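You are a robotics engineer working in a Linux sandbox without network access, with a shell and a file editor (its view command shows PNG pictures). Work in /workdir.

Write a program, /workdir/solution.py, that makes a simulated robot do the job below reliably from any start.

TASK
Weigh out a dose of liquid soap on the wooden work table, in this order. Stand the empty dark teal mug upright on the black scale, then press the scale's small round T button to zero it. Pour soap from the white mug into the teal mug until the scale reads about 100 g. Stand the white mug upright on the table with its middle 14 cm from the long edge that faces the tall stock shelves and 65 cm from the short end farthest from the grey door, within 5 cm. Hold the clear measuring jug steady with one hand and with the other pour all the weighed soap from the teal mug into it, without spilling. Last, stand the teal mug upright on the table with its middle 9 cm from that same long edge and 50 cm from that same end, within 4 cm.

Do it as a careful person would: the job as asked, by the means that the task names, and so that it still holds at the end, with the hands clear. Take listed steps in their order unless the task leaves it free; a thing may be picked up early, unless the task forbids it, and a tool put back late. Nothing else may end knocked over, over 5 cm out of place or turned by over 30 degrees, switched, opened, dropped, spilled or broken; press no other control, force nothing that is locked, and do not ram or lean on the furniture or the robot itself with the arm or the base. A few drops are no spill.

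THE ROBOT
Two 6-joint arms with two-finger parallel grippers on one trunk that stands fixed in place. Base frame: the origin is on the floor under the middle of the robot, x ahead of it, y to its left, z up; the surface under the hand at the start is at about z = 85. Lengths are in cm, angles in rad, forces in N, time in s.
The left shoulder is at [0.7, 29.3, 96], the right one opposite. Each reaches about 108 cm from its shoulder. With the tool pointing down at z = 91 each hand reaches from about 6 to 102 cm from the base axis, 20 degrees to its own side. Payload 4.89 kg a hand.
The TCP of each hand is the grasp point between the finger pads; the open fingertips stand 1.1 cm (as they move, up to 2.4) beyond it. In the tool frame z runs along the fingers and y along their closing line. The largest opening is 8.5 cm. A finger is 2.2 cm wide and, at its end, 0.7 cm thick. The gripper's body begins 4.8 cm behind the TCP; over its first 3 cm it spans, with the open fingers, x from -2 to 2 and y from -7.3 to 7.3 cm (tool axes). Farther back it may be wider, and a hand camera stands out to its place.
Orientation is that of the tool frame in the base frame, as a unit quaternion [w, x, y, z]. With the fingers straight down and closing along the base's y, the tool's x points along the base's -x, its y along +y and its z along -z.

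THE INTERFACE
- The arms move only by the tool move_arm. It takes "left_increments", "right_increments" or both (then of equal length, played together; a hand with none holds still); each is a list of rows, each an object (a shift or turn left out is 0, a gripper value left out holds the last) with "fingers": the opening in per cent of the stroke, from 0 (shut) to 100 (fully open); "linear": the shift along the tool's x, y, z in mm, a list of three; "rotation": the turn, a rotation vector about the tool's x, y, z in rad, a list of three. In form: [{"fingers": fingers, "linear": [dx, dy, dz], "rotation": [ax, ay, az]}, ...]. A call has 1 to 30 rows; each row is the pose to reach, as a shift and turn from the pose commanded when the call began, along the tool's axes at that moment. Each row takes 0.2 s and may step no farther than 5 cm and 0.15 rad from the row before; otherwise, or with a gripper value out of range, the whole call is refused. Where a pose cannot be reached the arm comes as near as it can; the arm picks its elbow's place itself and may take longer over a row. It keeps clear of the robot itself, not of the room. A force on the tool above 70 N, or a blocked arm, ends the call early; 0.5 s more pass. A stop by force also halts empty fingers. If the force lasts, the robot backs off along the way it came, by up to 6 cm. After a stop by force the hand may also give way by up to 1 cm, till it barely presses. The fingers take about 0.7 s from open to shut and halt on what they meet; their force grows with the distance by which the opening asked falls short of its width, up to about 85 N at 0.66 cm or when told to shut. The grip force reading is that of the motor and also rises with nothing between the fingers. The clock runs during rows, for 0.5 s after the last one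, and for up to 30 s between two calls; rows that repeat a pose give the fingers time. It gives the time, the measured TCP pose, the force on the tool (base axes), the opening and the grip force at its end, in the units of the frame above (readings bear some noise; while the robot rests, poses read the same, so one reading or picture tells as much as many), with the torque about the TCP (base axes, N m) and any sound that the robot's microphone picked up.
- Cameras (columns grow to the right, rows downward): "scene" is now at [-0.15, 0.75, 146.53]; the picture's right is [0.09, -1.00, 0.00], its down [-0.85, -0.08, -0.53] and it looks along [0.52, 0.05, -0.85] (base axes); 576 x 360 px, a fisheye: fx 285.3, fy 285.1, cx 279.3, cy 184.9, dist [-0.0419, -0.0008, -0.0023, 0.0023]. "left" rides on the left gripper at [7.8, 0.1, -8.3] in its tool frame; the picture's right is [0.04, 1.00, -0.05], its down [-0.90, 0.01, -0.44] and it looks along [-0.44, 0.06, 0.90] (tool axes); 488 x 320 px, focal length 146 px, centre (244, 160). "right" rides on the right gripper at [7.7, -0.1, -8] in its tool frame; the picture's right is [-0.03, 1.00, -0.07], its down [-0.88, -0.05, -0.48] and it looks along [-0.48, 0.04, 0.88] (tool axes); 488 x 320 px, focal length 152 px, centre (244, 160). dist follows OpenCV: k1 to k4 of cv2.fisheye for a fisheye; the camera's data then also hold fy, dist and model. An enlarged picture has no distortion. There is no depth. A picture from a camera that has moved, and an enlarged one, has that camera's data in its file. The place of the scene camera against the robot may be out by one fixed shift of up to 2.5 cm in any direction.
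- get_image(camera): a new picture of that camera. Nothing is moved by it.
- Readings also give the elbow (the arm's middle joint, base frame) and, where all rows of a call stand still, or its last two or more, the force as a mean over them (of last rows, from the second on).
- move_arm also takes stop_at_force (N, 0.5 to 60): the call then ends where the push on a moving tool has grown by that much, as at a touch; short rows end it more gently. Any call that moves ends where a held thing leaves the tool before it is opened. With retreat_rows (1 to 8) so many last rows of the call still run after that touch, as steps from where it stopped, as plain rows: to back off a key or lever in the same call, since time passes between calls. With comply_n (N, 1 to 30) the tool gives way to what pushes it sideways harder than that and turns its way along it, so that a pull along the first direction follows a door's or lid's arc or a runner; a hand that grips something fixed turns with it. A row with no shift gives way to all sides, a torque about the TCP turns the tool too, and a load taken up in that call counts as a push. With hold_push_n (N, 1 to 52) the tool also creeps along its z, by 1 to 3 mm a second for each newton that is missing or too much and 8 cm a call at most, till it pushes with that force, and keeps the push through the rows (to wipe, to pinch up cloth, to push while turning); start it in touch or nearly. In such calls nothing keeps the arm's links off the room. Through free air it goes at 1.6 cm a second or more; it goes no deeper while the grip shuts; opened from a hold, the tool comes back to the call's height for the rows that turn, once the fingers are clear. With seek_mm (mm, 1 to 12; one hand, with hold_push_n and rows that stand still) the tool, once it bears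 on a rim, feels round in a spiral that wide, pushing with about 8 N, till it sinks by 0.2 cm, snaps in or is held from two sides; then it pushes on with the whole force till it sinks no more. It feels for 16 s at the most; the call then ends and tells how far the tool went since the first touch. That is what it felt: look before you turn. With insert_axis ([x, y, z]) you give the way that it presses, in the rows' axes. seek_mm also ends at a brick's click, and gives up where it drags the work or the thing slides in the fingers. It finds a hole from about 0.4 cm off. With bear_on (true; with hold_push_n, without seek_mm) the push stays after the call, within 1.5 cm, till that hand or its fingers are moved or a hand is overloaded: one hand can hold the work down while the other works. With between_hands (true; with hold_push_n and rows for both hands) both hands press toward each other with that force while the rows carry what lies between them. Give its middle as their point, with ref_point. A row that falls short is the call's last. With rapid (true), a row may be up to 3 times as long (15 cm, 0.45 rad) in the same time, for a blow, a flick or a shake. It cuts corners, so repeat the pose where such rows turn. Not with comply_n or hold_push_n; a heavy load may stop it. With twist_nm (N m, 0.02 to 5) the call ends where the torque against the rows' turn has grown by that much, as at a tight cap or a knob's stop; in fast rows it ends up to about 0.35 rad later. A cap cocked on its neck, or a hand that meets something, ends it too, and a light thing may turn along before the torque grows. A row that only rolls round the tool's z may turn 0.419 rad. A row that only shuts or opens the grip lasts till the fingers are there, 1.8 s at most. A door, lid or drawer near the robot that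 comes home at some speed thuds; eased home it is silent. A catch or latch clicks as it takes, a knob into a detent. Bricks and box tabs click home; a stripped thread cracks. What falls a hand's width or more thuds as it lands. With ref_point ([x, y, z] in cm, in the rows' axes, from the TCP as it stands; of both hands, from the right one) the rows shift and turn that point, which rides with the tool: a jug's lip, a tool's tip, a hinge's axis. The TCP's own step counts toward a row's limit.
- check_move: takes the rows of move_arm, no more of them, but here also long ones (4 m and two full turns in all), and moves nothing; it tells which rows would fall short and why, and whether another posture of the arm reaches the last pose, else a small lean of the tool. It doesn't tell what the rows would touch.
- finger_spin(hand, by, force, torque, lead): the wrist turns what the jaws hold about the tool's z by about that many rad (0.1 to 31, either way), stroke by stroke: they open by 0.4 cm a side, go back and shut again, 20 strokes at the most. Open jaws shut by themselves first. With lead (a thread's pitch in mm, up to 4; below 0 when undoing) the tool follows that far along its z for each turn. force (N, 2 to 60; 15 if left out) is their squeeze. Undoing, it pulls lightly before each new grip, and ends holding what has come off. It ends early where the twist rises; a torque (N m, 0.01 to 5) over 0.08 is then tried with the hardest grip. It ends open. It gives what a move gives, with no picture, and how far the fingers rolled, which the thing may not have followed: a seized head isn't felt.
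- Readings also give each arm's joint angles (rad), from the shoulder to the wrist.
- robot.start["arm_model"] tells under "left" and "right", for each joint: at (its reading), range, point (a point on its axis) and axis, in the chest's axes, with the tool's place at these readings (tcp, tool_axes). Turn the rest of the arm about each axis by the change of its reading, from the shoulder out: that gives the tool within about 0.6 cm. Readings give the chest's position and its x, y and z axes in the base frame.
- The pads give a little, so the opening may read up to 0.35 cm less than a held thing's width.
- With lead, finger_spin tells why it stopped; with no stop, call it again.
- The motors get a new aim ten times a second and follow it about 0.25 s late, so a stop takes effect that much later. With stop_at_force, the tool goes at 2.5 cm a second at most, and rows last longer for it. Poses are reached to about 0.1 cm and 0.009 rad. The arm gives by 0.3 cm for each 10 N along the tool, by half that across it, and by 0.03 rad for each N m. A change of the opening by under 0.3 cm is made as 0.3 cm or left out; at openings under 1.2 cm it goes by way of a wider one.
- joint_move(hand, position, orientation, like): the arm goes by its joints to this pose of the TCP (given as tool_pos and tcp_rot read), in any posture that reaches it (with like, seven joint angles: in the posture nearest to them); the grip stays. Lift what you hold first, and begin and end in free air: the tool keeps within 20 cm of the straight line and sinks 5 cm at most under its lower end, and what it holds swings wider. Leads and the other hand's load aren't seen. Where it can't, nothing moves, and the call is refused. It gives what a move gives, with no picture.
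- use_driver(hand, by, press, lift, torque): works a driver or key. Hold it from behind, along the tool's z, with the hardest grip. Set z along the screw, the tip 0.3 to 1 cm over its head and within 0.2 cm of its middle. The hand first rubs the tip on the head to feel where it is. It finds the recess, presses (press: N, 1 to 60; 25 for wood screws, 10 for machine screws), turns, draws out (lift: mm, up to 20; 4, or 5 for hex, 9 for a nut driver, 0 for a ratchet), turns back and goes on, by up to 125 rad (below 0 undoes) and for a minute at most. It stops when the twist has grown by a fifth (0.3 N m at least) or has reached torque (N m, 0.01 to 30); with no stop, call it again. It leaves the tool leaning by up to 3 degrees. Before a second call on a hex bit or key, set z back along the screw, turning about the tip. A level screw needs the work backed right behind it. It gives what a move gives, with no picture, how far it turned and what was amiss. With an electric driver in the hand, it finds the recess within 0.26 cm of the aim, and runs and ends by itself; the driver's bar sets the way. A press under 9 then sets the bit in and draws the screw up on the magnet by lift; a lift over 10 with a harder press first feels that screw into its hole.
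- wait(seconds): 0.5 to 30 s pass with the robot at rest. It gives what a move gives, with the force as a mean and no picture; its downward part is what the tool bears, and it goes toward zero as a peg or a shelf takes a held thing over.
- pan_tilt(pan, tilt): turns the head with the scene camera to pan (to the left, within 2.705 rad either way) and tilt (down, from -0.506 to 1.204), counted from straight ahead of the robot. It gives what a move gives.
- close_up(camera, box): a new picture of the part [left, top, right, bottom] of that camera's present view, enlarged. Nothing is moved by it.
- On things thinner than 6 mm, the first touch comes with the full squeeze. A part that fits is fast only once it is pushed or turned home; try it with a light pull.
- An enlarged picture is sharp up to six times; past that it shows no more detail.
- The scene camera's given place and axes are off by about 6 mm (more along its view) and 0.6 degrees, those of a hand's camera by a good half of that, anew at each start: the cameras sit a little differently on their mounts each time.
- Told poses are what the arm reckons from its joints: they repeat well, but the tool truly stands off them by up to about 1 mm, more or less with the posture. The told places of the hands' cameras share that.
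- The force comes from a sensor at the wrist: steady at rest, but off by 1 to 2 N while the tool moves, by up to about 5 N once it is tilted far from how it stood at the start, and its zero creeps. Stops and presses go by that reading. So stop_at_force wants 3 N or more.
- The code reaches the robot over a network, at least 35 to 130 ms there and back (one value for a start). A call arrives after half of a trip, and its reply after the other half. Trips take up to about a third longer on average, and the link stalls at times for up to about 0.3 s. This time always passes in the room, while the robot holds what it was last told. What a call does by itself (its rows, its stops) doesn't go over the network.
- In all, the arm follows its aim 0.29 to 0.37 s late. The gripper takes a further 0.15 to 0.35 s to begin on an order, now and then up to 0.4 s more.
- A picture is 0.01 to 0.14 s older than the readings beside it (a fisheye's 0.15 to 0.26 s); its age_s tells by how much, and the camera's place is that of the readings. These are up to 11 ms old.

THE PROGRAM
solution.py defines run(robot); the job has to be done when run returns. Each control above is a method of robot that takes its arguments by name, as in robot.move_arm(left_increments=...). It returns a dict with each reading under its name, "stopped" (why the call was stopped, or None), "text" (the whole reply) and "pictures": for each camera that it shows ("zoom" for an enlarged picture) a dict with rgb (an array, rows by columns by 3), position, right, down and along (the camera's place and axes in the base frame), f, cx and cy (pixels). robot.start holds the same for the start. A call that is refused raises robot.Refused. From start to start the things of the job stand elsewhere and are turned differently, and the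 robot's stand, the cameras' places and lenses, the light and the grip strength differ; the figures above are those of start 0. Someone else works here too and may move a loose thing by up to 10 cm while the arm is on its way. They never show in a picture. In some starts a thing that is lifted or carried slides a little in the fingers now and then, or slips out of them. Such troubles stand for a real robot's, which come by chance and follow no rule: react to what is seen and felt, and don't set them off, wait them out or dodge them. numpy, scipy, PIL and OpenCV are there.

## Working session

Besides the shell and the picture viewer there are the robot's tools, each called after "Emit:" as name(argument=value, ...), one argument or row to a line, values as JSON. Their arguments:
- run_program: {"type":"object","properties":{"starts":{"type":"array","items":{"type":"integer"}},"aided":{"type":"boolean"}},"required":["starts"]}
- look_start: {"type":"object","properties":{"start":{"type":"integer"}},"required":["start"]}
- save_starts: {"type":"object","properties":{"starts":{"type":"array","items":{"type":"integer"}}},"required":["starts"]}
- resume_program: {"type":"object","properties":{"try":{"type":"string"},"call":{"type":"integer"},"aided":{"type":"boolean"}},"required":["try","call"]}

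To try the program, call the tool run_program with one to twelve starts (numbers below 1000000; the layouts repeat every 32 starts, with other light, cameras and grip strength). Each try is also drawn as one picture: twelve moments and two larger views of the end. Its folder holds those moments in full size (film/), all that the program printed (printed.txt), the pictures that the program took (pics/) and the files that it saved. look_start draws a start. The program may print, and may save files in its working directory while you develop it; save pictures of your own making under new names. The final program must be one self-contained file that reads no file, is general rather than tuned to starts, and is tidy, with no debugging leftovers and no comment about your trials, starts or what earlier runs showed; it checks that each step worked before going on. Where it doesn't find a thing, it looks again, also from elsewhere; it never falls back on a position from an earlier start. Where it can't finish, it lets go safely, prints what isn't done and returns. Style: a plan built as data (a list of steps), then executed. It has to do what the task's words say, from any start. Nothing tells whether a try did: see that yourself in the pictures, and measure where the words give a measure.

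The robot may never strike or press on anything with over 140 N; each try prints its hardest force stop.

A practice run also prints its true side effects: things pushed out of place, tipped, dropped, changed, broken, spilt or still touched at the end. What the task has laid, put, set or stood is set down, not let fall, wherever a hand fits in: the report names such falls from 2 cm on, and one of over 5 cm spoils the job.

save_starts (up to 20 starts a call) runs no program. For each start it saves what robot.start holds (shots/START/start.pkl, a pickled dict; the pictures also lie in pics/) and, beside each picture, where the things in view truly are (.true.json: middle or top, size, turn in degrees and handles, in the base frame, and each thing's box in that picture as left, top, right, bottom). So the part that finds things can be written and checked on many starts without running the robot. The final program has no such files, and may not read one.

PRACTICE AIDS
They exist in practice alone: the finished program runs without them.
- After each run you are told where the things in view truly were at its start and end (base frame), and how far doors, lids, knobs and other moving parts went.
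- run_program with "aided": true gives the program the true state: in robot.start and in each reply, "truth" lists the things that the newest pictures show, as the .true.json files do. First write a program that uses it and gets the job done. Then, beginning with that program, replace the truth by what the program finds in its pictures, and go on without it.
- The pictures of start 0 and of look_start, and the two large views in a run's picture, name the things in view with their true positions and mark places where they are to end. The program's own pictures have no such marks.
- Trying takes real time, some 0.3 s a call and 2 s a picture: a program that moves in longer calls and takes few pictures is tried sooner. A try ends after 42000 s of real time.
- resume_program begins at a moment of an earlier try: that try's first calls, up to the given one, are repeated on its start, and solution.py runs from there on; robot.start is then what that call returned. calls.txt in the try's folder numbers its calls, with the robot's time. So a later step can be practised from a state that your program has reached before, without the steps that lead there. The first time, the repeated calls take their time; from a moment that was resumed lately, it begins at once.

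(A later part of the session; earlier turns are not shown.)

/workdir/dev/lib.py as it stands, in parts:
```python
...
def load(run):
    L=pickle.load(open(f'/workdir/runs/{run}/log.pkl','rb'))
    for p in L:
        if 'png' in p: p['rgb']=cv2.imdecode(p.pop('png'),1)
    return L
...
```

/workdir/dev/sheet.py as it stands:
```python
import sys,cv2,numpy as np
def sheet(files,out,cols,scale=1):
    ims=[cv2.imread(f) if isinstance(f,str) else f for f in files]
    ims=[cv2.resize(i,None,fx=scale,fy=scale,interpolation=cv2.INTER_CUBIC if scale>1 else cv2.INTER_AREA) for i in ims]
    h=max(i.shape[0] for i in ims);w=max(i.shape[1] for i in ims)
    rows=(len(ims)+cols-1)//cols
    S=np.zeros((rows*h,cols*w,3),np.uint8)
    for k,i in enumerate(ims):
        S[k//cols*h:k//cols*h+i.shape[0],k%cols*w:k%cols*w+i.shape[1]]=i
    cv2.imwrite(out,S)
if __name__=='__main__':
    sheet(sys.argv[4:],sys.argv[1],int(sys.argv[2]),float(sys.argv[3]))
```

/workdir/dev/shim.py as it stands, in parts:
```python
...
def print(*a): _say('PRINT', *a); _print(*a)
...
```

```bash
cd /workdir && cat dev/parts/70_choose.py dev/parts/90_plan.py dev/shim.py dev/build.sh dev/ed.py dev/lib.py dev/summ.py dev/logsheet.py
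```

```text
# ---------------------------------------------------------------- choosing how to do things

YAWS = np.arange(-180, 180, 7.5) * DEG
GRIP_POINT = np.array([-0.75, 0, -3.2])
HANDLE_POINT = np.array([9.3, 0, -3.0])
FINGERTIP = np.array([-0.9, 0, 2.3])
BACK, HOVER = shift(-8 * UP), shift(6 * UP)
POUR_GAP, LIP_SHORT, WET_TILT = 1.6, 0.6, 30 * DEG
MOUTH = {"teal": MUG_RIM, "jug": JUG_SPOUT}
FULL_TILT = {"teal": 95 * DEG, "jug": 122 * DEG}


@dataclass
class Choice:
    """One way to do something: the hand, the tool pose at which it begins, and what else defines it."""
    cost: float
    hand: str
    start: np.ndarray
    detail: object


def ranked(hand, costs, paths, details):
    return [Choice(costs[i], hand, paths[i, 0], details[i]) for i in np.argsort(costs) if np.isfinite(costs[i])]


def pour_path(mouth, radius, way, twist, grip, tilts):
    """Tool poses that tip a mug toward the yaw way over a round mouth; twist is the hand's yaw against it.

    The lip keeps as low as the mug's flank and the hand allow, and is over the mouth from WET_TILT on.
    """
    steep = np.clip(tilts, WET_TILT, math.pi / 2)
    height = ((radius - LIP_SHORT) * np.cos(steep) + POUR_GAP) / np.sin(steep)
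    offset = np.where(tilts < WET_TILT, (height * np.sin(tilts) - POUR_GAP) / np.cos(tilts) - radius, -LIP_SHORT)
    tipped = turn("y", tilts) @ shift([-MUG_RIM, 0, 0]) @ turn("z", twist) @ grip
    hand = balls_at(tipped, HAND_BALLS)
    height = np.maximum(height, POUR_GAP - (hand[..., 2] - hand[..., 3]).min(-1))
    return shift(mouth) @ turn("z", way) @ shift(vec(offset, 0, height)) @ tipped


class Planner:
    """Lists the ways to do each action, the roomiest first."""

    def __init__(self, bench):
        self.bench = bench

    def space(self, hand, ignore=(), other=None, other_grip=None):
        """The obstacles for a hand while the other one is at a tool pose, or else at rest."""
        tool = REST[OTHER[hand]] if other is None else other
        balls = np.concatenate(arm_balls(OTHER[hand], tool, other_grip)) + [0, 0, 0, 1.5]
        return Space(hand, self.bench.table[2, 3], self.bench.obstacles(ignore), balls)

    def picks(self, name, uses):
        """Grips on a standing mug; each of the uses lists, for a hand and a grip, ways to go on with it."""
        choices = []
        for hand, pitch in itertools.product(HANDS, np.arange(25, 70, 10) * DEG):
            grip = tool_pose(GRIP_POINT, 0, pitch)
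            tools = shift(self.bench.where(name)) @ turn("z", YAWS) @ grip
            paths = np.stack([tools @ BACK, tools, HOVER @ tools], 1)
            costs = self.space(hand, [name]).cost(paths) + 0.5 * abs(pitch - 45 * DEG)
            if not np.isfinite(costs).any():
                continue
            rolls = solve_arm(hand, tools)[:, 5]
            for use, dead_end in zip(uses, (6, 2)):
                ways = use(hand, grip)
                rolling = np.abs(rolls[:, None] - [solve_arm(hand, way.start)[5] for way in ways])
                onward = np.where(rolling < 2.5, 0.05 * rolling + [way.cost for way in ways], np.inf)
                costs = costs + onward.min(-1, initial=dead_end)
            choices += ranked(hand, costs, paths, [(yaw, grip) for yaw in YAWS])
        return sorted(choices, key=lambda choice: choice.cost)

    def landings(self, name, rims, penalties, hand, grip):
        """Ways to stand the held mug at one of these places."""
        tools = (shift(rims)[:, None] @ turn("z", YAWS) @ grip).reshape(-1, 4, 4)
        paths = np.stack([HOVER @ tools, tools, tools @ BACK], 1)
        on_scale = rims[0, 2] > self.bench.table[2, 3] + MUG_HEIGHT + SCALE_HEIGHT / 2
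        space = self.space(hand, [name] + ["scale"] * int(on_scale))
        costs = np.maximum(space.cost(paths), space.cost(paths[:, :2], grip)) + np.repeat(penalties, len(YAWS))
        return ranked(hand, costs, paths, np.repeat(rims, len(YAWS), 0))

    def presses(self):
        """Ways to press the scale's button with shut fingers."""
        angles = grid(YAWS, np.arange(55, 90, 10) * DEG)
        tools = tool_pose(place(self.bench.poses["scale"], BUTTON), *angles.T) @ shift(-FINGERTIP)
        paths = np.stack([HOVER @ tools, tools], 1)
        askew = 0.15 * np.abs(wrap(angles[:, 0] - yaw_of(self.bench.poses["scale"]) - math.pi / 2))
        choices = [choice for hand in HANDS for choice in ranked(
            hand, self.space(hand, ["scale"]).cost(shift(UP) @ paths) + askew + 0.5 * np.abs(angles[:, 1] - 65 * DEG), paths, angles)]
        return sorted(choices, key=lambda choice: choice.cost)

    def holds(self, hand):
        """Ways to take the jug by its handle; the detail is the tool's pose in the jug's frame."""
        grips = tool_pose(HANDLE_POINT, math.pi, *grid(np.arange(20, 90, 13) * DEG, [0, math.pi]).T)
        tools = self.bench.poses["jug"] @ grips
        paths = np.stack([tools @ BACK, tools], 1)
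        return ranked(hand, self.space(hand, ["jug"]).cost(paths), paths, grips)

    def pour_options(self, source, target, hand, grip, space):
        angles = grid(YAWS[::2], around(0, 50, 25) * DEG)
        tilts = np.linspace(0, FULL_TILT[target], 10)
        paths = pour_path(self.bench.where(target), MOUTH[target], angles[:, :1], angles[:, 1:], grip, tilts)
        paths = np.concatenate([shift(4 * UP) @ paths[:, :1], paths], 1)
        return space.cost(paths, grip) + 0.3 * np.abs(angles[:, 1]), paths, angles

    def dosings(self, hand, grip):
        """Ways to pour from the white mug into the teal one that leave the display in the scene camera's sight."""
        space = self.space(hand, MUGS)
        display, eye = place(self.bench.poses["scale"], DISPLAY), self.bench.body.scene["position"]
        space.balls = np.concatenate([space.balls, np.linspace([*display, 2.5], [*eye, 0.5], 30)])
        return ranked(hand, *self.pour_options("white", "teal", hand, grip, space))

    def emptyings(self, hand, grip):
        """Ways to empty the teal mug into the jug, each with the hold for the other hand that suits it best."""
        costs, paths, angles = self.pour_options("teal", "jug", hand, grip, self.space(hand, ["teal", "jug"]))
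        holds, possible = self.holds(OTHER[hand]), np.isfinite(costs)
        if not holds or not possible.any():
            return []
        balls = np.concatenate(arm_balls(hand, paths[possible], grip), -2)
        joint = []
        for hold in holds:
            coming, there = (self.space(hand, other=tool).balls for tool in (hold.start, self.bench.poses["jug"] @ hold.detail))
            gaps = np.minimum(gap_between(balls[:, 0], coming), gap_between(balls, there).min(-1))
            joint.append(costs[possible] + hold.cost + unease(gaps / 2))
        details = [(pair, holds[best]) for pair, best in zip(angles[possible], np.argmin(joint, 0))]
        return ranked(hand, np.min(joint, 0), paths[possible], details)


# ---------------------------------------------------------------- the plan

@dataclass
class Spot:
    """A place on the table by its distances from the shelves' edge and the near end; without them, the scale's pan."""
    within: float
    from_edge: float = None
    from_end: float = None


@dataclass
class Step:
    words: str
    action: object
    arguments: tuple = ()


ON_SCALE, WHITE_SPOT, TEAL_SPOT = Spot(4), Spot(5, 14, 65), Spot(4, 9, 50)
DOSE, DOSE_SHORT, DOSE_WITHIN = 100, 2, 15
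SURGE, NOD_DEPTH = 38, 8 * DEG
ATTEMPTS = 4

PLAN = [
    Step("find the table and the things on it", Job.survey),
    Step("stand the teal mug on the scale", Job.stand, ("teal", ON_SCALE)),
    Step("zero the scale", Job.zero_scale),
    Step("pour 100 g of soap into the teal mug", Job.weigh_out, (DOSE, WHITE_SPOT)),
    Step("stand the white mug at its place", Job.stand, ("white", WHITE_SPOT)),
    Step("hold the jug and pour the soap into it", Job.empty_into_jug, (TEAL_SPOT,)),
    Step("stand the teal mug at its place", Job.stand, ("teal", TEAL_SPOT)),
    Step("make sure that the white mug is still at its place", Job.stand, ("white", WHITE_SPOT)),
    Step("make sure that the teal mug is still at its place", Job.stand, ("teal", TEAL_SPOT)),
    Step("bring the hands clear", Job.make_safe),
]


def carry_out(job, step):
    """Try a step a few times, letting go safely after each failure; tells whether it was done."""
    for _ in range(ATTEMPTS):
        try:
            step.action(job, *step.arguments)
            return True
        except Trouble as trouble:
            print(f"Trouble while trying to {step.words}: {trouble}.")
        for _ in range(2):
            try:
                job.make_safe()
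                break
            except Trouble as trouble:
                print(f"Trouble while letting go: {trouble}.")
        else:
            break
    return False


def run(robot):
    job = Job(robot)
    for number, step in enumerate(PLAN):
        if not carry_out(job, step):
            print("Not done: " + "; ".join(left.words for left in PLAN[number:]) + ".")
            return
    print("The job is done.")


# ==== DEV SHIM
import time as _tm, pickle as _pk, traceback as _tb
np.set_printoptions(precision=2, suppress=True, linewidth=200)
_LOG, _PICS, _ST = [], [], {'t': 0, 'n': 0, 'truth': [], 'job': None, 'by': {}}
_T0 = _tm.time()
def _say(*a): _LOG.append(f"{_ST['n']:3d} {_ST['t']:6.1f} p{len(_PICS)-1:<3d} " + ' '.join(str(np.round(x, 2)) if isinstance(x, (float, np.floating, np.ndarray)) else str(x) for x in a))
def _err(name, pose):
    T = _ST['truth']; p = pose if pose.shape == (3,) else origin(pose)
    try:
        if name == 'scale':
            t = _ST['by']['table scale pan']; return np.append(place(pose, PAN) - t['top'], wrap(yaw_of(pose) - t['yaw'] * DEG) / DEG)
        if name == 'jug':
            t = _ST['by']['measuring jug']; return np.append(p - t['centre'] + 1.35 * heading(t['yaw'] * DEG) - 7.25 * UP, wrap(yaw_of(pose) - t['yaw'] * DEG) / DEG)
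        c = p - 4.9 * UP if pose.shape == (3,) else place(pose, -4.9 * UP)
        t = min([x for x in T if x['name'] == 'tooth mug'], key=lambda x: length(x['centre'] - c)); return np.append(c - t['centre'], t['tilt'])
    except Exception: return ''
def _wrap(owner, name, after):
    old = getattr(owner, name) if owner else globals()[name]
    def new(*a, **k):
        r = old(*a, **k); after(r, *a, **k); return r
    setattr(owner, name, new) if owner else globals().__setitem__(name, new)
def _call(r, body, control, **k):
    _ST['n'] += 1; _ST['t'] = body.readings['time_s']; _ST['truth'] = r.get('truth', []); _ST['by'].update({t['name']: t for t in _ST['truth']})
    if control in ('get_image', 'close_up'):
        j = _ST['job']; p = dict(list(r['pictures'].values())[0]); p['png'] = cv2.imencode('.png', p.pop('rgb'), [cv2.IMWRITE_PNG_COMPRESSION, 1])[1]
        p.update(cam=k['camera'], tag=' '.join(f.name for f in _tb.extract_stack()[-8:-2] if f.name not in ('new', 'look', 'look_at', 'run', 'carry_out', '<listcomp>'))[-32:], st={a: v for a, v in body.readings.items() if a not in ('pictures', 'arm_model')},
                 corr=body.corrections[k['camera']].copy(), poses=dict(j.bench.poses), table=j.bench.table, by=j.bench.bystanders, grip=j.load.grip if j.load else None); _PICS.append(p)
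    extra = {a: v for a, v in r.items() if ('sound' in a or 'hear' in a or 'micro' in a) and v}
    if r.get('stopped') or extra: _say('STOP', (r.get('stopped') or '').replace('the force on the tool changed by as much as was asked', 'touch').split('; the commanded')[0], extra, [np.round(r[h + '_force']).tolist() for h in HANDS if h + '_increments' in k])
_wrap(Body, 'call', _call)
_wrap(Bench, 'find', lambda r, b, name, views, near: _say('  find', name, len(views), origin(r[0]), 'q', r[1], 'err', _err(name, r[0])))
_wrap(None, 'refine_scale', lambda r, *a: _say('  refine scale q', r[1], 'err', _err('scale', r[0])))
_wrap(None, 'fit_held', lambda r, v, m, u: _say('  held d', origin(np.linalg.inv(m) @ r[0]), rotvec(np.linalg.inv(m) @ r[0])[1] / DEG, 'q', r[1], 'err', _err('mug', r[0])))
_wrap(None, 'read_display', lambda r, *a: _say('  read', r[0], 'q', r[1], 'tilt', _ST.get('tilt', '')))
_wrap(Pour, 'tip', lambda r, p, t, rate: _ST.update(tilt=f'{t / DEG:.1f}'))
_wrap(Pour, 'nod', lambda r, p, t, n: _ST.update(tilt=f'{t / DEG:.1f} nod {n}'))
_wrap(Body, 'play', lambda r, b, h, rows, **k: b.is_at(h, rows[-1], .15, .012) or b.readings['stopped'] or _say('  miss', origin(np.linalg.inv(rows[-1]) @ b.tool(h)), rotvec(np.linalg.inv(rows[-1]) @ b.tool(h)) / DEG, b.readings['text'][:200] if not r else ''))
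_wrap(None, 'soap_level', lambda r, *a: _say('  level', r))
_wrap(None, 'camera_correction', lambda r, *a: _say('  camera', r[0], 'q', r[1]))
_wrap(None, 'head_correction', lambda r, *a: _say('  head', r[0], 'q', r[1]))
_wrap(None, 'find_table', lambda r, *a: _say('  table', origin(r[0]), yaw_of(r[0]) / DEG, 'q', r[1], 'goals', place(r[0], [65, -14, 0]), place(r[0], [50, -9, 0])))
_wrap(None, 'find_softener', lambda r, *a: _say('  softener', r[0][0, :2], r[0][-1, :2], 'q', r[1]))
_wrap(None, 'find_vivid', lambda r, *a: _say('  vivid', r[0][0, :2], 'q', r[1]))
_wrap(Body, 'set_fingers', lambda r, b, h, o: _say('  fingers', h, o, b.opening(h), b.readings[h + '_finger_force']))
def _begin(c, job, ch, act):
    z = c.start[:3, 2]; d = c.detail
    _say('BEGIN', act, c.hand, origin(c.start), f"y{math.atan2(z[1], z[0]) / DEG:.0f} p{-math.asin(z[2]) / DEG:.0f}", (d[0] if isinstance(d, tuple) else d) / DEG if act == 'pour' else '', 'cost', c.cost, '#', [x is c for x in ch].index(True))
_wrap(Job, 'begin', _begin)
_wrap(Job, '__init__', lambda r, j, robot: _ST.update(job=j))
_wrap(None, 'carry_out', lambda r, j, s: _say('STEP', s.words, r, 'real', round(_tm.time() - _T0), 'cpu', round(_tm.process_time())))
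_print, _run = print, run
def print(*a): _say('PRINT', *a); _print(*a)
def run(robot):
    try: _run(robot)
    finally:
        open('log.txt', 'w').write('\n'.join(_LOG) + '\n'); _pk.dump(_PICS, open('log.pkl', 'wb'))
cd /workdir; if [ "$1" = final ]; then cat dev/parts/*.py > solution.py; else cat dev/parts/*.py dev/shim.py > solution.py; fi; python -c "import solution"; rm -rf __pycache__
def sub(part,old,new):
    import glob
    f=glob.glob(f'/workdir/dev/parts/{part}*')[0]; s=open(f).read(); assert s.count(old)>=1,(part,old); open(f,'w').write(s.replace(old,new))
def span(part,a,b,new):
    import glob
    f=glob.glob(f'/workdir/dev/parts/{part}*')[0]; s=open(f).read(); i=s.index(a); j=s.index(b,i) if b else len(s); open(f,'w').write(s[:i]+new+s[j:])
import glob,pickle,sys,os,time
sys.path.insert(0,'/workdir/dev')
from sheet import sheet
for _f in sorted(glob.glob('/workdir/dev/parts/*.py')): exec(compile(open(_f).read(),_f,'exec'))
np.set_printoptions(precision=2,suppress=True,linewidth=200)
def st_pose(st,h):
    w,x,y,z=st[h+'_tcp_rot']; T=shift(st[h+'_tool_pos']); T[:3,:3]=Rotation.from_quat([x,y,z,w]).as_matrix(); return T
def load(run):
    L=pickle.load(open(f'/workdir/runs/{run}/log.pkl','rb'))
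    for p in L:
        if 'png' in p: p['rgb']=cv2.imdecode(p.pop('png'),1)
    return L
def vw(p): return View(p,st_pose(p['st'],p['cam'])[:3,:3]@p['corr'] if p['cam']!='scene' else p['corr'])
def pick(L,cam,tag): return [p for p in L if p['cam']==cam and p['tag']==tag][0]
def truth(L,name): return [t for t in L[-1]['st']['truth'] if t['name']==name]
def overlay(view,outline,s=2,pad=25,size=None):
    im=cv2.resize(view.image[...,::-1].astype(np.uint8),None,fx=s,fy=s,interpolation=cv2.INTER_CUBIC)
    uv=(view.project(outline.reshape(-1,2,3).mean(1))+0.5)*s
    for u,v in np.clip(uv,-99,9999): cv2.circle(im,(int(u),int(v)),1,(0,255,0),-1)
    l,t=np.clip(uv.min(0)-pad*s,0,view.size*s-20).astype(int); r,b=np.clip(uv.max(0)+pad*s,20,9999).astype(int)
    im=im[t:b,l:r]
    if size: k=size/max(im.shape[:2]); im=cv2.resize(im,None,fx=k,fy=k,interpolation=cv2.INTER_AREA)
    return np.ascontiguousarray(im)
import sys,glob,re
for d in sorted(glob.glob(f'/workdir/runs/{sys.argv[1]}*'),key=lambda s:int(s.split('start')[1])):
    L=open(d+'/log.txt').read().split('\n'); print('==',d.split('/')[-1],[l for l in L if 'STEP' in l][-1].split('real')[1])
    R=[re.search(r'read (-?\d+) q (\S+) tilt ?(.*)',l).groups() for l in L if ' read ' in l and 'PRINT' not in l]
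    print('  dose',' '.join(f"{g}@{t.replace(' nod ','n')}" for g,q,t in R if g!='0'),'minq',min([q for g,q,t in R] or ['']),[l.split()[-1] for l in L if 'level' in l])
    for l in L:
        m=re.search(r'held d \[(.*?)\] (\S+) q (\S+)',l); f=re.search(r'find (\w+) .* q (\S+) err \[(.*?)\]',l)
        bad=' miss ' in l or('STOP' in l and('touch' not in l or('{}' not in l and 'click' not in l))) or 'PRINT Tr' in l
        if m: bad=max(abs(float(x)) for x in m[1].split())>.6 or abs(float(m[2]))>4 or float(m[3])<.42
        if f: e=[abs(float(x)) for x in f[3].split()]; bad=max(e[:3])>.9 or e[3]>6 or float(f[2])<{'jug':.27,'scale':.36,'teal':.38,'white':.38}[f[1]]
        if bad and (len(sys.argv)<3 or not re.search(sys.argv[2],l)): print('  ',re.sub(' +',' ',l)[:170])
import sys,pickle,cv2,numpy as np
sys.path.insert(0,'dev')
from sheet import sheet
L=pickle.load(open(sys.argv[1]+'/log.pkl','rb'))
idx=eval(sys.argv[4]) if len(sys.argv)>4 else range(len(L))
ims=[]
for i in idx:
    if 'png' in L[i]: L[i]['rgb']=cv2.imdecode(L[i]['png'],1)
    im=np.ascontiguousarray(L[i]['rgb'][...,::-1])
    if im.shape[0]>330: im=cv2.resize(im,None,fx=min(320/im.shape[0],488/im.shape[1]),fy=min(320/im.shape[0],488/im.shape[1]),interpolation=cv2.INTER_AREA)
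    cv2.putText(im,f"{i} {L[i]['tag']}",(3,14),0,0.5,(0,255,255),1); ims.append(im)
sheet(ims,'pics/a.png',int(sys.argv[2]),float(sys.argv[3]))
```

```bash
cd /workdir && cat dev/parts/80_job.py
```

```text
# ---------------------------------------------------------------- the job

@dataclass
class Load:
    """A mug in a hand: the tool's pose in the mug's frame, and where the mug stood."""
    name: str
    hand: str
    grip: np.ndarray
    home: np.ndarray


class Pour:
    """The tipping of a held mug over a target. As a context it rights the mug at the end, whatever happens."""

    def __init__(self, bench, load, target, angles):
        self.body, self.load, self.tilt = bench.body, load, 0.0
        self.aim = (bench.where(target), MOUTH[target], *angles)

    def path(self, tilts):
        return pour_path(*self.aim, self.load.grip, np.asarray(tilts))

    def tip(self, tilt, rate):
        tilts = np.linspace(self.tilt, tilt, 2 + int(abs(tilt - self.tilt) / (2 * DEG)))
        path = self.path(tilts)
        try:
            self.body.go(self.load.hand, path, (1.5, rate))
        finally:
            self.tilt = tilts[length(rotvec(np.linalg.inv(path) @ self.body.aims[self.load.hand])).argmin()]

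    def nod(self, tilt, rows):
        """Go to a tilt for so many rows and back within one call, which cuts the stream off."""
        halfway, self.tilt = tilt - NOD_DEPTH / 2, tilt - NOD_DEPTH
        if not self.body.play(self.load.hand, self.path([halfway] + [tilt] * rows + [halfway] + [self.tilt] * 3)):
            raise Trouble("the pouring hand was stopped")

    def __enter__(self):
        return self

    def __exit__(self, *_):
        if self.tilt > WET_TILT:
            self.tip(WET_TILT, 5 * DEG)
            self.body.wait(2)
        self.tip(0.0, 4 * DEG)
        self.body.go(self.load.hand, shift(4 * UP) @ self.body.aims[self.load.hand], GENTLE)


class Job:
    def __init__(self, robot):
        self.body = Body(robot)
        self.bench = Bench(self.body)
        self.planner = Planner(self.bench)
        self.load = None
        self.engaged = set()
        self.looked = {}
        self.press_forces = itertools.chain([7, 12], itertools.repeat(22))

    # Moving about

    def carries(self, hand):
        return self.load is not None and self.load.hand == hand

    def travel(self, hand, end):
        """Go to a tool pose round all obstacles; tells whether there was a way."""
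        grip, other_grip = (self.load.grip if self.carries(side) else None for side in (hand, OTHER[hand]))
        space = self.planner.space(hand, [self.load.name] if self.load else [], self.body.tool(OTHER[hand]), other_grip)
        path = space.route(self.body.aims[hand], end, grip)
        if path is not None:
            self.body.go(hand, path[1:], BRISK if grip is None else STEADY)
        return path is not None

    def rest(self, hand):
        if not self.carries(hand) and not self.body.is_at(hand, REST[hand]) and not self.travel(hand, REST[hand]):
            raise Trouble(f"the {hand} hand has no clear way back")

    def begin(self, choices, action):
        """Go to the start of the best choice that can be reached, and give that choice."""
        for choice in choices[:4] + choices[4:60:4]:
            self.rest(OTHER[choice.hand])
            if self.travel(choice.hand, choice.start):
                return choice
        raise Trouble(f"there is no clear way to {action}")

    def reach_in(self, hand, tool):
        self.engaged.add(hand)
        self.body.go(hand, tool, GENTLE, stop_at_force=8)

    def let_go(self, hand):
        """Open the fingers and draw them back."""
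        self.body.set_fingers(hand, OPEN)
        self.engaged.discard(hand)
        self.body.go(hand, self.body.aims[hand] @ BACK, GENTLE)

    # Looking

    def tour(self):
        """For each hand, pictures with their tool poses from a lookout and from its resting pose."""
        lookouts, shots = next(self.bench.lookouts), {hand: [] for hand in HANDS}
        for hand in HANDS:
            self.rest(hand)
        for hand in HANDS:
            if self.travel(hand, lookouts[hand]):
                shots[hand].append((self.body.look(hand).picture, self.body.tool(hand)))
            self.rest(hand)
            shots[hand].append((self.body.look(hand).picture, self.body.tool(hand)))
        return shots

    def views(self, shots):
        return [View(picture, tool[:3, :3] @ self.body.corrections[hand]) for hand in HANDS for picture, tool in shots[hand]]

    def look_for(self, *names):
        """With both hands empty, make sure where these things are now."""
        for hand in HANDS:
            self.rest(hand)
        now = self.body.readings["time_s"]
        missing = [name for name in names if self.looked.get(name) != now and not self.bench.glance(name)]
        self.looked.update({name: now for name in names})
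        views = self.views(self.tour()) if missing else []
        for name in missing:
            if not (self.bench.locate(name, views) or self.bench.locate(name, views, False)):
                raise Trouble(f"the {LABEL[name]} is not to be seen standing on the table")

    # Handling mugs

    def has_mug(self, hand):
        return 5.7 < self.body.opening(hand) < 7.7

    def check_grip(self, upright=True):
        """See how the mug sits in the fingers now; gives the view."""
        load = self.load
        if not self.has_mug(load.hand):
            raise Trouble(f"the {LABEL[load.name]} has left the fingers")
        tool, view = self.body.tool(load.hand), self.body.look(load.hand)
        expected = tool @ np.linalg.inv(load.grip)
        mug, quality = fit_held(view, expected, upright)
        if quality > 0.3 and (upright or length(origin(mug) - origin(expected)) > 0.4):
            load.grip = np.linalg.inv(mug) @ tool
        return view

    def require_firm_grip(self, upright=True):
        self.check_grip(upright)
        ahead, _, up = origin(self.load.grip)
        if up > -1.3 or abs(ahead) > 2.2:
            raise Trouble(f"the {LABEL[self.load.name]} has slid too far in the fingers")

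    def close_in(self, name, choice):
        """Bring the open fingers round a mug, looking on the way; gives its pose, or None if it has moved."""
        hand, (yaw, grip) = choice.hand, choice.detail
        for back, leeway in ((4.5, 1.5), (0.7, 0.8)):
            expected = self.bench.where(name)
            self.bench.inspect_mug(name, hand)
            if apart(expected, self.bench.where(name)) > leeway:
                return None
            mug = shift(self.bench.where(name)) @ turn("z", yaw)
            self.reach_in(hand, [shift(origin(mug) - expected) @ self.body.aims[hand], mug @ grip @ shift(-back * UP)])
        seen, quality = fit_held(self.body.look(hand), mug, False)
        if quality < 0.3 or length(origin(seen) - origin(mug)) > 1.5:
            return None
        self.body.go(hand, seen @ grip, CREEP)
        return seen

    def take(self, name, uses):
        """Pick a mug up with the hand and the grip that suit its uses."""
        for _ in range(4):
            choice = self.begin(self.planner.picks(name, uses), f"grip the {LABEL[name]}")
            mug = self.close_in(name, choice)
            if mug is not None:
                break
            if choice.hand in self.engaged:
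                self.let_go(choice.hand)
        else:
            raise Trouble(f"the fingers do not get round the {LABEL[name]}")
        hand = choice.hand
        self.body.set_fingers(hand, ON_MUG)
        if not self.has_mug(hand):
            raise Trouble(f"the fingers missed the {LABEL[name]}")
        self.engaged.discard(hand)
        self.load = Load(name, hand, np.linalg.inv(mug) @ self.body.tool(hand), self.bench.where(name))
        self.body.go(hand, HOVER @ self.body.aims[hand], GENTLE)
        self.require_firm_grip()

    def set_down(self, rim):
        """Lower the held mug from above a place till it stands, let go, and see where it is."""
        self.check_grip()
        name, hand, grip = self.load.name, self.load.hand, self.load.grip
        tool = shift(rim) @ turn("z", yaw_of(self.body.aims[hand] @ np.linalg.inv(grip))) @ grip
        self.body.go(hand, [shift(5 * UP) @ tool, shift(2.5 * UP) @ tool], GENTLE)
        if not self.body.touch(hand, shift(-2.5 * UP) @ tool, 4):
            raise Trouble(f"the {LABEL[name]} met nothing to stand on")
        self.load = None
        self.bench.poses[name] = shift(rim)
        self.let_go(hand)
        self.bench.inspect_mug(name, hand)

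    def put_aside(self, toward=None):
        """Stand the held mug back where it was, or else on the bare strip along the table's edge, near a point."""
        load = self.load
        rims = place(self.bench.table, grid(np.arange(44, 66, 4), [-8, -12, -16], [MUG_HEIGHT]))
        choices = self.planner.landings(load.name, load.home[None], [0], load.hand, load.grip) if toward is None else []
        choices = choices[:8] + self.planner.landings(
            load.name, rims, 0.05 * apart(rims, load.home if toward is None else toward), load.hand, load.grip)
        self.set_down(self.begin(choices, f"put the {LABEL[load.name]} down").detail)

    def ways(self, name, *uses):
        """The ways to do the first use with a mug, which is picked up, or handed over by way of the table, for it."""
        for _ in range(3):
            if not self.load:
                self.look_for(*LABEL)
                self.take(name, uses)
            choices = uses[0](self.load.hand, self.load.grip)
            if choices:
                return choices
            self.put_aside(self.bench.where("scale"))
        raise Trouble(f"neither hand gets the {LABEL[name]} to where it is needed")

    def rim_at(self, spot):
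        """Where the rim of a mug is that stands at a Spot."""
        if spot.from_end is None:
            return place(self.bench.poses["scale"], PAN) + MUG_HEIGHT * UP
        return place(self.bench.table, [spot.from_end, -spot.from_edge, MUG_HEIGHT])

    def landing_at(self, name, spot):
        """The use of a mug that stands it at a spot, or as little beside it as need be."""
        offsets = np.concatenate([[0 * UP]] + [ring(share * spot.within, 0, 8)[:, 0] for share in (0.25, 0.5)])
        return lambda hand, grip: self.planner.landings(name, self.rim_at(spot) + offsets,
                                                        1.5 * length(offsets) / spot.within, hand, grip)

    def dose(self, pour, grams):
        """Tip further step by step. Soap leaves the lip in surges, so the last grams come by ever shorter nods."""
        tilt = WET_TILT
        pour.tip(tilt, 3 * DEG)
        lacking = grams - self.bench.weight()
        while lacking > DOSE_SHORT and tilt < FULL_TILT["teal"]:
            self.require_firm_grip(False)
            tilt += np.clip(lacking / 14, 0.8, 3.5) * DEG
            if lacking > SURGE:
                pour.tip(tilt, 2 * DEG)
            else:
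                pour.nod(tilt, max(lacking // 3, 1))
            self.body.wait(1.5)
            before, lacking = lacking, grams - self.bench.weight()
            if lacking > before + 10:
                raise Trouble("the scale's reading has dropped")

    def make_safe(self):
        """Stand a held mug down, let go of everything and bring both hands to rest."""
        if self.load and not self.has_mug(self.load.hand):
            self.engaged.add(self.load.hand)
            self.load = None
        for hand in sorted(self.engaged):
            self.let_go(hand)
        if self.load:
            self.check_grip()
            self.put_aside()
        for hand in HANDS:
            self.rest(hand)
            if self.body.opening(hand) < 8.3:
                self.body.set_fingers(hand, OPEN)

    # The steps. Each can be begun again after make_safe.

    def survey(self):
        self.body.aim_head(0.0, 0.75)
        shots = self.tour()
        for hand in HANDS:
            correction, quality = camera_correction([(View(picture), tool) for picture, tool in shots[hand]])
            self.body.corrections[hand] = correction * (quality > 0.35)
        self.bench.survey(self.views(shots))

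    def stand(self, name, spot):
        if not self.load:
            self.look_for(name)
            if apart(self.bench.where(name), self.rim_at(spot)) < 0.7 * spot.within:
                return
        for _ in range(3):
            choice = self.begin(self.ways(name, self.landing_at(name, spot)), f"stand the {LABEL[name]} there")
            goal = self.rim_at(spot)
            if spot.from_end is None:
                self.bench.glance("scale", [choice.hand])
            if apart(goal, self.rim_at(spot)) < 2:
                break
        self.set_down(choice.detail + self.rim_at(spot) - goal)
        if apart(self.bench.where(name), self.rim_at(spot)) > 0.7 * spot.within:
            raise Trouble(f"the {LABEL[name]} stands beside its place")

    def zero_scale(self):
        self.look_for(*LABEL)
        self.stand("teal", ON_SCALE)
        for _ in range(3):
            expected = place(self.bench.poses["scale"], BUTTON)
            choice = self.begin(self.planner.presses(), "press the button")
            self.bench.glance("scale", [choice.hand])
            scale, quality = refine_scale(self.body.look(choice.hand), self.bench.poses["scale"])
            if quality > 0.25 and apart(place(scale, BUTTON), expected) < 1.5:
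                break
        else:
            raise Trouble("the button is not where it should be")
        hand, tool = choice.hand, tool_pose(place(scale, BUTTON), *choice.detail) @ shift(-FINGERTIP)
        self.body.set_fingers(hand, SHUT)
        self.body.go(hand, shift(1.2 * UP) @ tool, GENTLE)
        pressed = self.body.touch(hand, shift(-1.5 * UP) @ tool, next(self.press_forces))
        self.body.go(hand, HOVER @ tool, GENTLE)
        self.make_safe()
        if not pressed or self.bench.weight() != 0:
            raise Trouble("the scale does not read zero")

    def weigh_out(self, grams, next_spot):
        if self.bench.weight() < grams - DOSE_SHORT:
            for _ in range(3):
                choice = self.begin(self.ways("white", self.planner.dosings, self.landing_at("white", next_spot)), "pour")
                expected = self.bench.where("teal")
                self.require_firm_grip()
                if not self.bench.glance("teal", HANDS):
                    raise Trouble("the teal mug is not to be seen on the scale")
                if apart(expected, self.bench.where("teal")) < 2:
                    break
                self.bench.glance("scale")
            with Pour(self.bench, self.load, "teal", choice.detail) as pour:
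                self.dose(pour, grams)
        reading = self.bench.weight()
        if abs(reading - grams) > DOSE_WITHIN:
            raise Trouble(f"the scale reads {reading} g")

    def hold_jug(self, hold):
        """Take the jug by its handle; tells whether it was still where the hold was planned."""
        self.begin([hold], "take the jug's handle")
        expected = place(self.bench.poses["jug"], HANDLE_POINT)
        if not self.bench.glance("jug", [hold.hand]):
            raise Trouble("the measuring jug is not to be seen")
        if apart(expected, place(self.bench.poses["jug"], HANDLE_POINT)) > 2:
            return False
        tool = self.bench.poses["jug"] @ hold.detail
        self.reach_in(hold.hand, [tool @ BACK, tool])
        self.body.set_fingers(hold.hand, ON_HANDLE)
        self.require_hold(hold.hand)
        return True

    def require_hold(self, hand):
        if not 1.7 < self.body.opening(hand) < 3.2:
            raise Trouble("the fingers are not on the jug's handle")

    def empty_into_jug(self, next_spot):
        for _ in range(3):
            choice = self.begin(self.ways("teal", self.planner.emptyings, self.landing_at("teal", next_spot)), "pour")
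            angles, hold = choice.detail
            if self.hold_jug(hold):
                break
        else:
            raise Trouble("the measuring jug does not stay in its place")
        self.require_firm_grip()
        with Pour(self.bench, self.load, "jug", angles) as pour:
            for tilt, rate, pause in ((50 * DEG, 3, 0.5), (75 * DEG, 1, 2), (95 * DEG, 1, 3), (FULL_TILT["jug"], 2, 20)):
                self.require_hold(hold.hand)
                pour.tip(tilt, rate * DEG)
                self.body.wait(pause)
                self.check_grip(False)
        view = self.check_grip()
        level = soap_level(view, self.body.tool(choice.hand) @ np.linalg.inv(self.load.grip))
        self.let_go(hold.hand)
        if level > 2:
            raise Trouble("soap is left in the teal mug")
```

```bash
cd /workdir && python dev/summ.py 009 ' miss ' | cut -c1-220 | head -150
```

```text
== 009_start0  3462 cpu 35
  dose 19@54.5 19@58.0 49@61.5 52@65.0 86@68.4 90@69.4n4 94@70.2n3 96@71.0n2 98@71.8n1 98@0.0 minq 0.95 ['0.6']
    81 131.6 p45 find teal 3 [66.18 -1.78 96.64] q 0.34 err [ 0.08 -0.08 0.04 0. ]
   202 368.5 p96 held d [-0. -0.05 0.88] -7.34 q 0.71 err [-0.03 -0.11 0.16 8. ]
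== 009_start2  3580 cpu 40
  dose 9@54.5 9@58.0 38@61.5 40@65.0 74@68.5 78@70.4n8 91@71.9n7 95@72.7n3 96@73.5n1 97@74.3n1 98@75.1n1 98@0.0 minq 0.93 ['0.6']
== 009_start3  3500 cpu 35
  dose 15@54.5 15@58.0 48@61.5 51@65.0 84@68.5 88@69.6n5 93@70.5n4 96@71.3n2 97@72.1n1 99@72.9n1 99@0.0 minq 0.92 ['0.5']
    31 46.7 p19 held d [ 0.35 0.04 -0.64] 0.0 q 0.73 err [-0.03 -0.11 0.08 0. ]
    80 127.5 p45 find teal 3 [61.9 1.54 96.61] q 0.37 err [0. 0.44 0.71 0. ]
   169 248.9 p88 held d [ 0.29 -0.06 -0.64] 0.0 q 0.73 err [-0.04 -0.05 0.08 0. ]
   178 274.2 p91 find jug 2 [39.85 1.24 99.51] q 0.25 err [-0.11 0.55 0.76 -0.2 ]
== 009_start4  3423 cpu 46
  dose 4@47.5 4@51.0 34@54.5 36@58.0 70@61.5 73@63.6n10 73@65.6n9 97@67.5n9 98@68.3n1 99@0.0 minq 0.93 ['0.7']
    82 134.8 p45 find teal 3 [57.62 -2. 96.83] q 0.27 err [ 0.02 -0.2 0.03 0. ]
    82 134.8 p45 find teal 1 [57.41 -1.99 96.83] q 0.3 err [-0.19 -0.19 0.03 0. ]
   143 217.0 p74 held d [0.04 0.03 0.06] 4.39 q 0.6 err [-0.1 0.01 0.23 5. ]
   168 274.0 p85 find jug 2 [39.36 1.8 99.73] q 0.24 err [-0.07 -0.27 0.08 12.84]
   178 308.9 p89 find jug 2 [39.38 1.81 99.73] q 0.25 err [-0.05 -0.25 0.08 12.92]
   178 308.9 p89 PRINT Trouble while trying to hold the jug and pour the soap into it: the measuring jug does not stay in its place.
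   179 308.9 p90 held d [ 0.28 0.02 -0.38] 8.62 q 0.71 err [-0.01 0.13 0.09 10. ]
   206 372.3 p102 find jug 2 [39.38 1.82 99.73] q 0.24 err [-0.05 -0.25 0.08 12.98]
== 009_start5  3529 cpu 34
  dose 12@54.5 12@58.0 45@61.5 47@65.0 81@68.5 84@69.9n6 92@71.0n5 95@71.8n2 96@72.6n1 97@73.4n1 99@74.2n1 99@0.0 minq 0.91 ['0.4']
== 009_start6  3451 cpu 35
  dose 6@54.5 6@58.0 38@61.5 60@65.0 60@67.9 87@70.7 90@71.6n4 94@72.4n3 97@73.2n2 98@74.0n1 98@0.0 minq 0.94 ['0.5']
   178 274.8 p91 find jug 2 [42.84 12.72 99.84] q 0.24 err [ 0.09 0.12 0.09 -1.57]
== 009_start7  3584 cpu 34
  dose 12@51.0 12@54.5 45@58.0 48@61.5 81@65.0 83@66.4n6 92@67.6n5 95@68.4n2 96@69.2n1 97@70.0n1 99@70.8n1 100@0.0 minq 0.92 ['0.5']
== 009_start8  2914 cpu 75
  dose 3@51.0 3@54.5 31@58.0 33@61.5 68@65.0 72@67.3n10 90@69.3n9 93@70.1n3 96@70.9n2 97@71.7n1 99@72.5n1 99@0.0 minq 0.93 []
    13 25.1 p4 find white 4 [ 96.9 -29.7 95.88] q 0.37 err [-0.6 -0.2 0.48 0. ]
    82 129.9 p45 find teal 3 [67.66 -2.05 97.68] q 0.32 err [-0.04 -0.05 0.48 0. ]
   180 272.4 p91 find jug 2 [ 44.65 6.14 100.58] q 0.2 err [-0.12 -0.05 0.53 0.66]
   180 272.4 p91 find jug 1 [ 50.65 3.52 100.58] q 0.34 err [ 5.87 -2.67 0.53 -32.67]
   190 301.5 p95 find jug 2 [ 44.72 6.12 100.58] q 0.2 err [-0.06 -0.07 0.53 1.18]
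   190 301.5 p95 find jug 1 [ 51.1 3.55 100.58] q 0.34 err [ 6.33 -2.64 0.53 -33.73]
   190 301.5 p95 PRINT Trouble while trying to hold the jug and pour the soap into it: the measuring jug does not stay in its place.
   218 359.0 p108 find jug 2 [ 44.76 6.15 100.58] q 0.19 err [-0.01 -0.04 0.53 1.17]
   218 359.0 p108 find jug 1 [ 50.41 3.56 100.58] q 0.34 err [ 5.64 -2.63 0.53 32.1 ]
   224 374.0 p110 find jug 2 [ 44.54 6.06 100.58] q 0.24 err [-0.23 -0.13 0.53 1.77]
   230 388.5 p112 find jug 2 [ 44.73 6.18 100.58] q 0.21 err [-0.05 -0.01 0.53 0.99]
   230 388.5 p112 find jug 1 [ 50.73 3.61 100.58] q 0.33 err [ 5.96 -2.58 0.53 33.64]
   230 388.5 p112 PRINT Trouble while trying to hold the jug and pour the soap into it: the measuring jug does not stay in its place.
   259 451.0 p125 find jug 2 [ 44.48 5.98 100.58] q 0.25 err [-0.29 -0.21 0.53 17.84]
   266 474.2 p127 find jug 2 [ 44.56 6.11 100.58] q 0.18 err [-0.21 -0.08 0.53 1. ]
   266 474.2 p127 find jug 1 [ 50.96 3.28 100.58] q 0.33 err [ 6.19 -2.92 0.53 -30.75]
   272 494.7 p129 PRINT Trouble while trying to hold the jug and pour the soap into it: the measuring jug does not stay in its place.
   300 551.4 p142 find jug 2 [ 44.72 6.19 100.58] q 0.18 err [ -0.06 0. 0.53 -58.29]
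   300 551.4 p142 find jug 1 [ 51.33 3.95 100.58] q 0.33 err [ 6.56 -2.24 0.53 -37.38]
   310 580.4 p146 find jug 2 [ 44.67 6.12 100.58] q 0.18 err [ -0.1 -0.07 0.53 -56.12]
   310 580.4 p146 find jug 1 [ 51.19 3.84 100.58] q 0.34 err [ 6.41 -2.35 0.53 37.41]
   310 580.4 p146 PRINT Trouble while trying to hold the jug and pour the soap into it: the measuring jug does not stay in its place.
== 009_start9  3561 cpu 34
  dose 5@47.5 5@51.0 35@54.5 54@58.0 54@61.3 86@64.6 90@65.6n4 94@66.4n3 97@67.2n2 98@68.0n1 98@0.0 minq 0.94 ['0.7']
== 009_start10  3303 cpu 103
  dose 7@51.0 7@54.5 37@58.0 39@61.5 73@65.0 76@66.9n9 92@68.6n8 94@69.4n2 97@70.2n2 98@71.0n1 98@0.0 minq 0.93 []
   178 285.0 p89 find jug 2 [ 42.01 -0.66 100.68] q 0.18 err [0.66 0.28 0.33 2.48]
   178 285.0 p89 find jug 1 [ 33.09 -4.01 100.68] q 0.16 err [-8.25 -3.06 0.33 84.59]
   178 285.0 p89 find jug 1 [ 40.94 -0.92 100.68] q 0.27 err [-0.41 0.03 0.33 13.37]
   190 325.1 p93 find jug 2 [ 41.92 -0.62 100.68] q 0.17 err [0.57 0.33 0.33 2.65]
   190 325.1 p93 find jug 1 [ 32.93 -6. 100.68] q 0.16 err [-8.42 -5.05 0.33 83.12]
   190 325.1 p93 find jug 1 [ 42.15 -0.72 100.68] q 0.24 err [ 0.8 0.22 0.33 -28.5 ]
   190 325.1 p93 PRINT Trouble while trying to hold the jug and pour the soap into it: the measuring jug is not to be seen.
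   218 387.7 p106 find jug 2 [ 41.99 -0.64 100.68] q 0.18 err [0.65 0.31 0.33 2.62]
   218 387.7 p106 find jug 1 [ 31.32 1.07 100.68] q 0.16 err [-10.03 2.02 0.33 -5.33]
   218 387.7 p106 find jug 1 [ 41.72 -0.65 100.68] q 0.25 err [ 0.37 0.3 0.33 -25.98]
   245 453.4 p118 find jug 2 [ 42.01 -0.62 100.68] q 0.18 err [0.66 0.33 0.33 2.85]
   245 453.4 p118 find jug 1 [ 32.76 -3.88 100.68] q 0.16 err [-8.59 -2.94 0.33 84.79]
   245 453.4 p118 find jug 1 [ 42.4 -0.6 100.68] q 0.25 err [ 1.05 0.35 0.33 -29.09]
   272 518.5 p130 find jug 2 [ 41.98 -0.65 100.68] q 0.18 err [0.63 0.29 0.33 2.68]
   272 518.5 p130 find jug 1 [ 32.86 -3.89 100.68] q 0.16 err [-8.49 -2.94 0.33 84.96]
   272 518.5 p130 find jug 1 [ 42.05 -0.61 100.68] q 0.25 err [ 0.7 0.33 0.33 -28.23]
   272 518.5 p130 PRINT Trouble while trying to hold the jug and pour the soap into it: the measuring jug does not stay in its place.
   300 584.2 p143 find jug 2 [ 42.07 -0.62 100.68] q 0.17 err [0.72 0.32 0.33 2.81]
   300 584.2 p143 find jug 1 [ 33.2 -4.16 100.68] q 0.16 err [-8.15 -3.21 0.33 85.01]
   300 584.2 p143 find jug 1 [ 42.48 -0.6 100.68] q 0.24 err [ 1.13 0.34 0.33 -29.33]
   327 649.9 p155 find jug 2 [ 41.99 -0.64 100.68] q 0.18 err [0.64 0.31 0.33 2.89]
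   327 649.9 p155 find jug 1 [ 32.68 -3.89 100.68] q 0.16 err [-8.67 -2.94 0.33 85.94]
   327 649.9 p155 find jug 1 [ 42.06 -0.63 100.68] q 0.25 err [ 0.72 0.32 0.33 -28.32]
   354 715.6 p167 find jug 2 [ 42.04 -0.63 100.68] q 0.16 err [0.69 0.32 0.33 2.62]
   354 715.6 p167 find jug 1 [ 33.23 -4.17 100.68] q 0.16 err [-8.12 -3.23 0.33 86. ]
   354 715.6 p167 find jug 1 [ 41.04 -0.88 100.68] q 0.27 err [-0.31 0.06 0.33 14.12]
   354 715.6 p167 PRINT Trouble while trying to hold the jug and pour the soap into it: the measuring jug does not stay in its place.
   382 780.8 p180 find jug 2 [ 42.02 -0.66 100.68] q 0.16 err [0.67 0.29 0.33 2.55]
   382 780.8 p180 find jug 1 [ 33.54 -3.2 100.68] q 0.15 err [-7.81 -2.25 0.33 72.68]
   382 780.8 p180 find jug 1 [ 41.15 -0.9 100.68] q 0.26 err [-0.2 0.05 0.33 13.69]
   394 821.5 p184 find jug 2 [ 41.98 -0.6 100.68] q 0.17 err [0.63 0.34 0.33 3.13]
   394 821.5 p184 find jug 1 [ 33.74 -4.86 100.68] q 0.16 err [-7.61 -3.91 0.33 83.28]
   394 821.5 p184 find jug 1 [ 42.49 -0.73 100.68] q 0.24 err [ 1.14 0.22 0.33 -28.99]
   394 821.5 p184 PRINT Trouble while trying to hold the jug and pour the soap into it: the measuring jug is not to be seen.
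```

```bash
cd /workdir && cat > dev/t_jugsheet.py <<'E'
exec(open('/workdir/dev/lib.py').read())
ims=[]
for s in (0,2,4,5,8,10):
    L=load(f'009_start{s}')
    P=[(i,p) for i,p in enumerate(L) if 'hold_jug' in p['tag']][:2]
    for i,p in P:
        im=np.ascontiguousarray(p['rgb'][...,::-1]); print(s,i,p['cam'],im.shape)
        if im.shape[0]!=320: im=cv2.resize(im,None,fx=320/im.shape[0],fy=320/im.shape[0],interpolation=cv2.INTER_AREA)
        cv2.putText(im,f"{s}:{i}",(3,14),0,0.5,(0,255,255),1); ims.append(im)
sheet(ims,'pics/a.png',4,1.0)
E
python dev/t_jugsheet.py
```

```text
0 88 scene (576, 576, 3)
0 89 right (320, 488, 3)
2 102 scene (576, 576, 3)
2 103 left (320, 488, 3)
4 84 scene (576, 576, 3)
4 85 left (320, 488, 3)
5 92 scene (576, 576, 3)
5 93 left (320, 488, 3)
8 90 scene (576, 576, 3)
8 91 left (320, 488, 3)
10 88 scene (576, 576, 3)
10 89 right (320, 488, 3)
```

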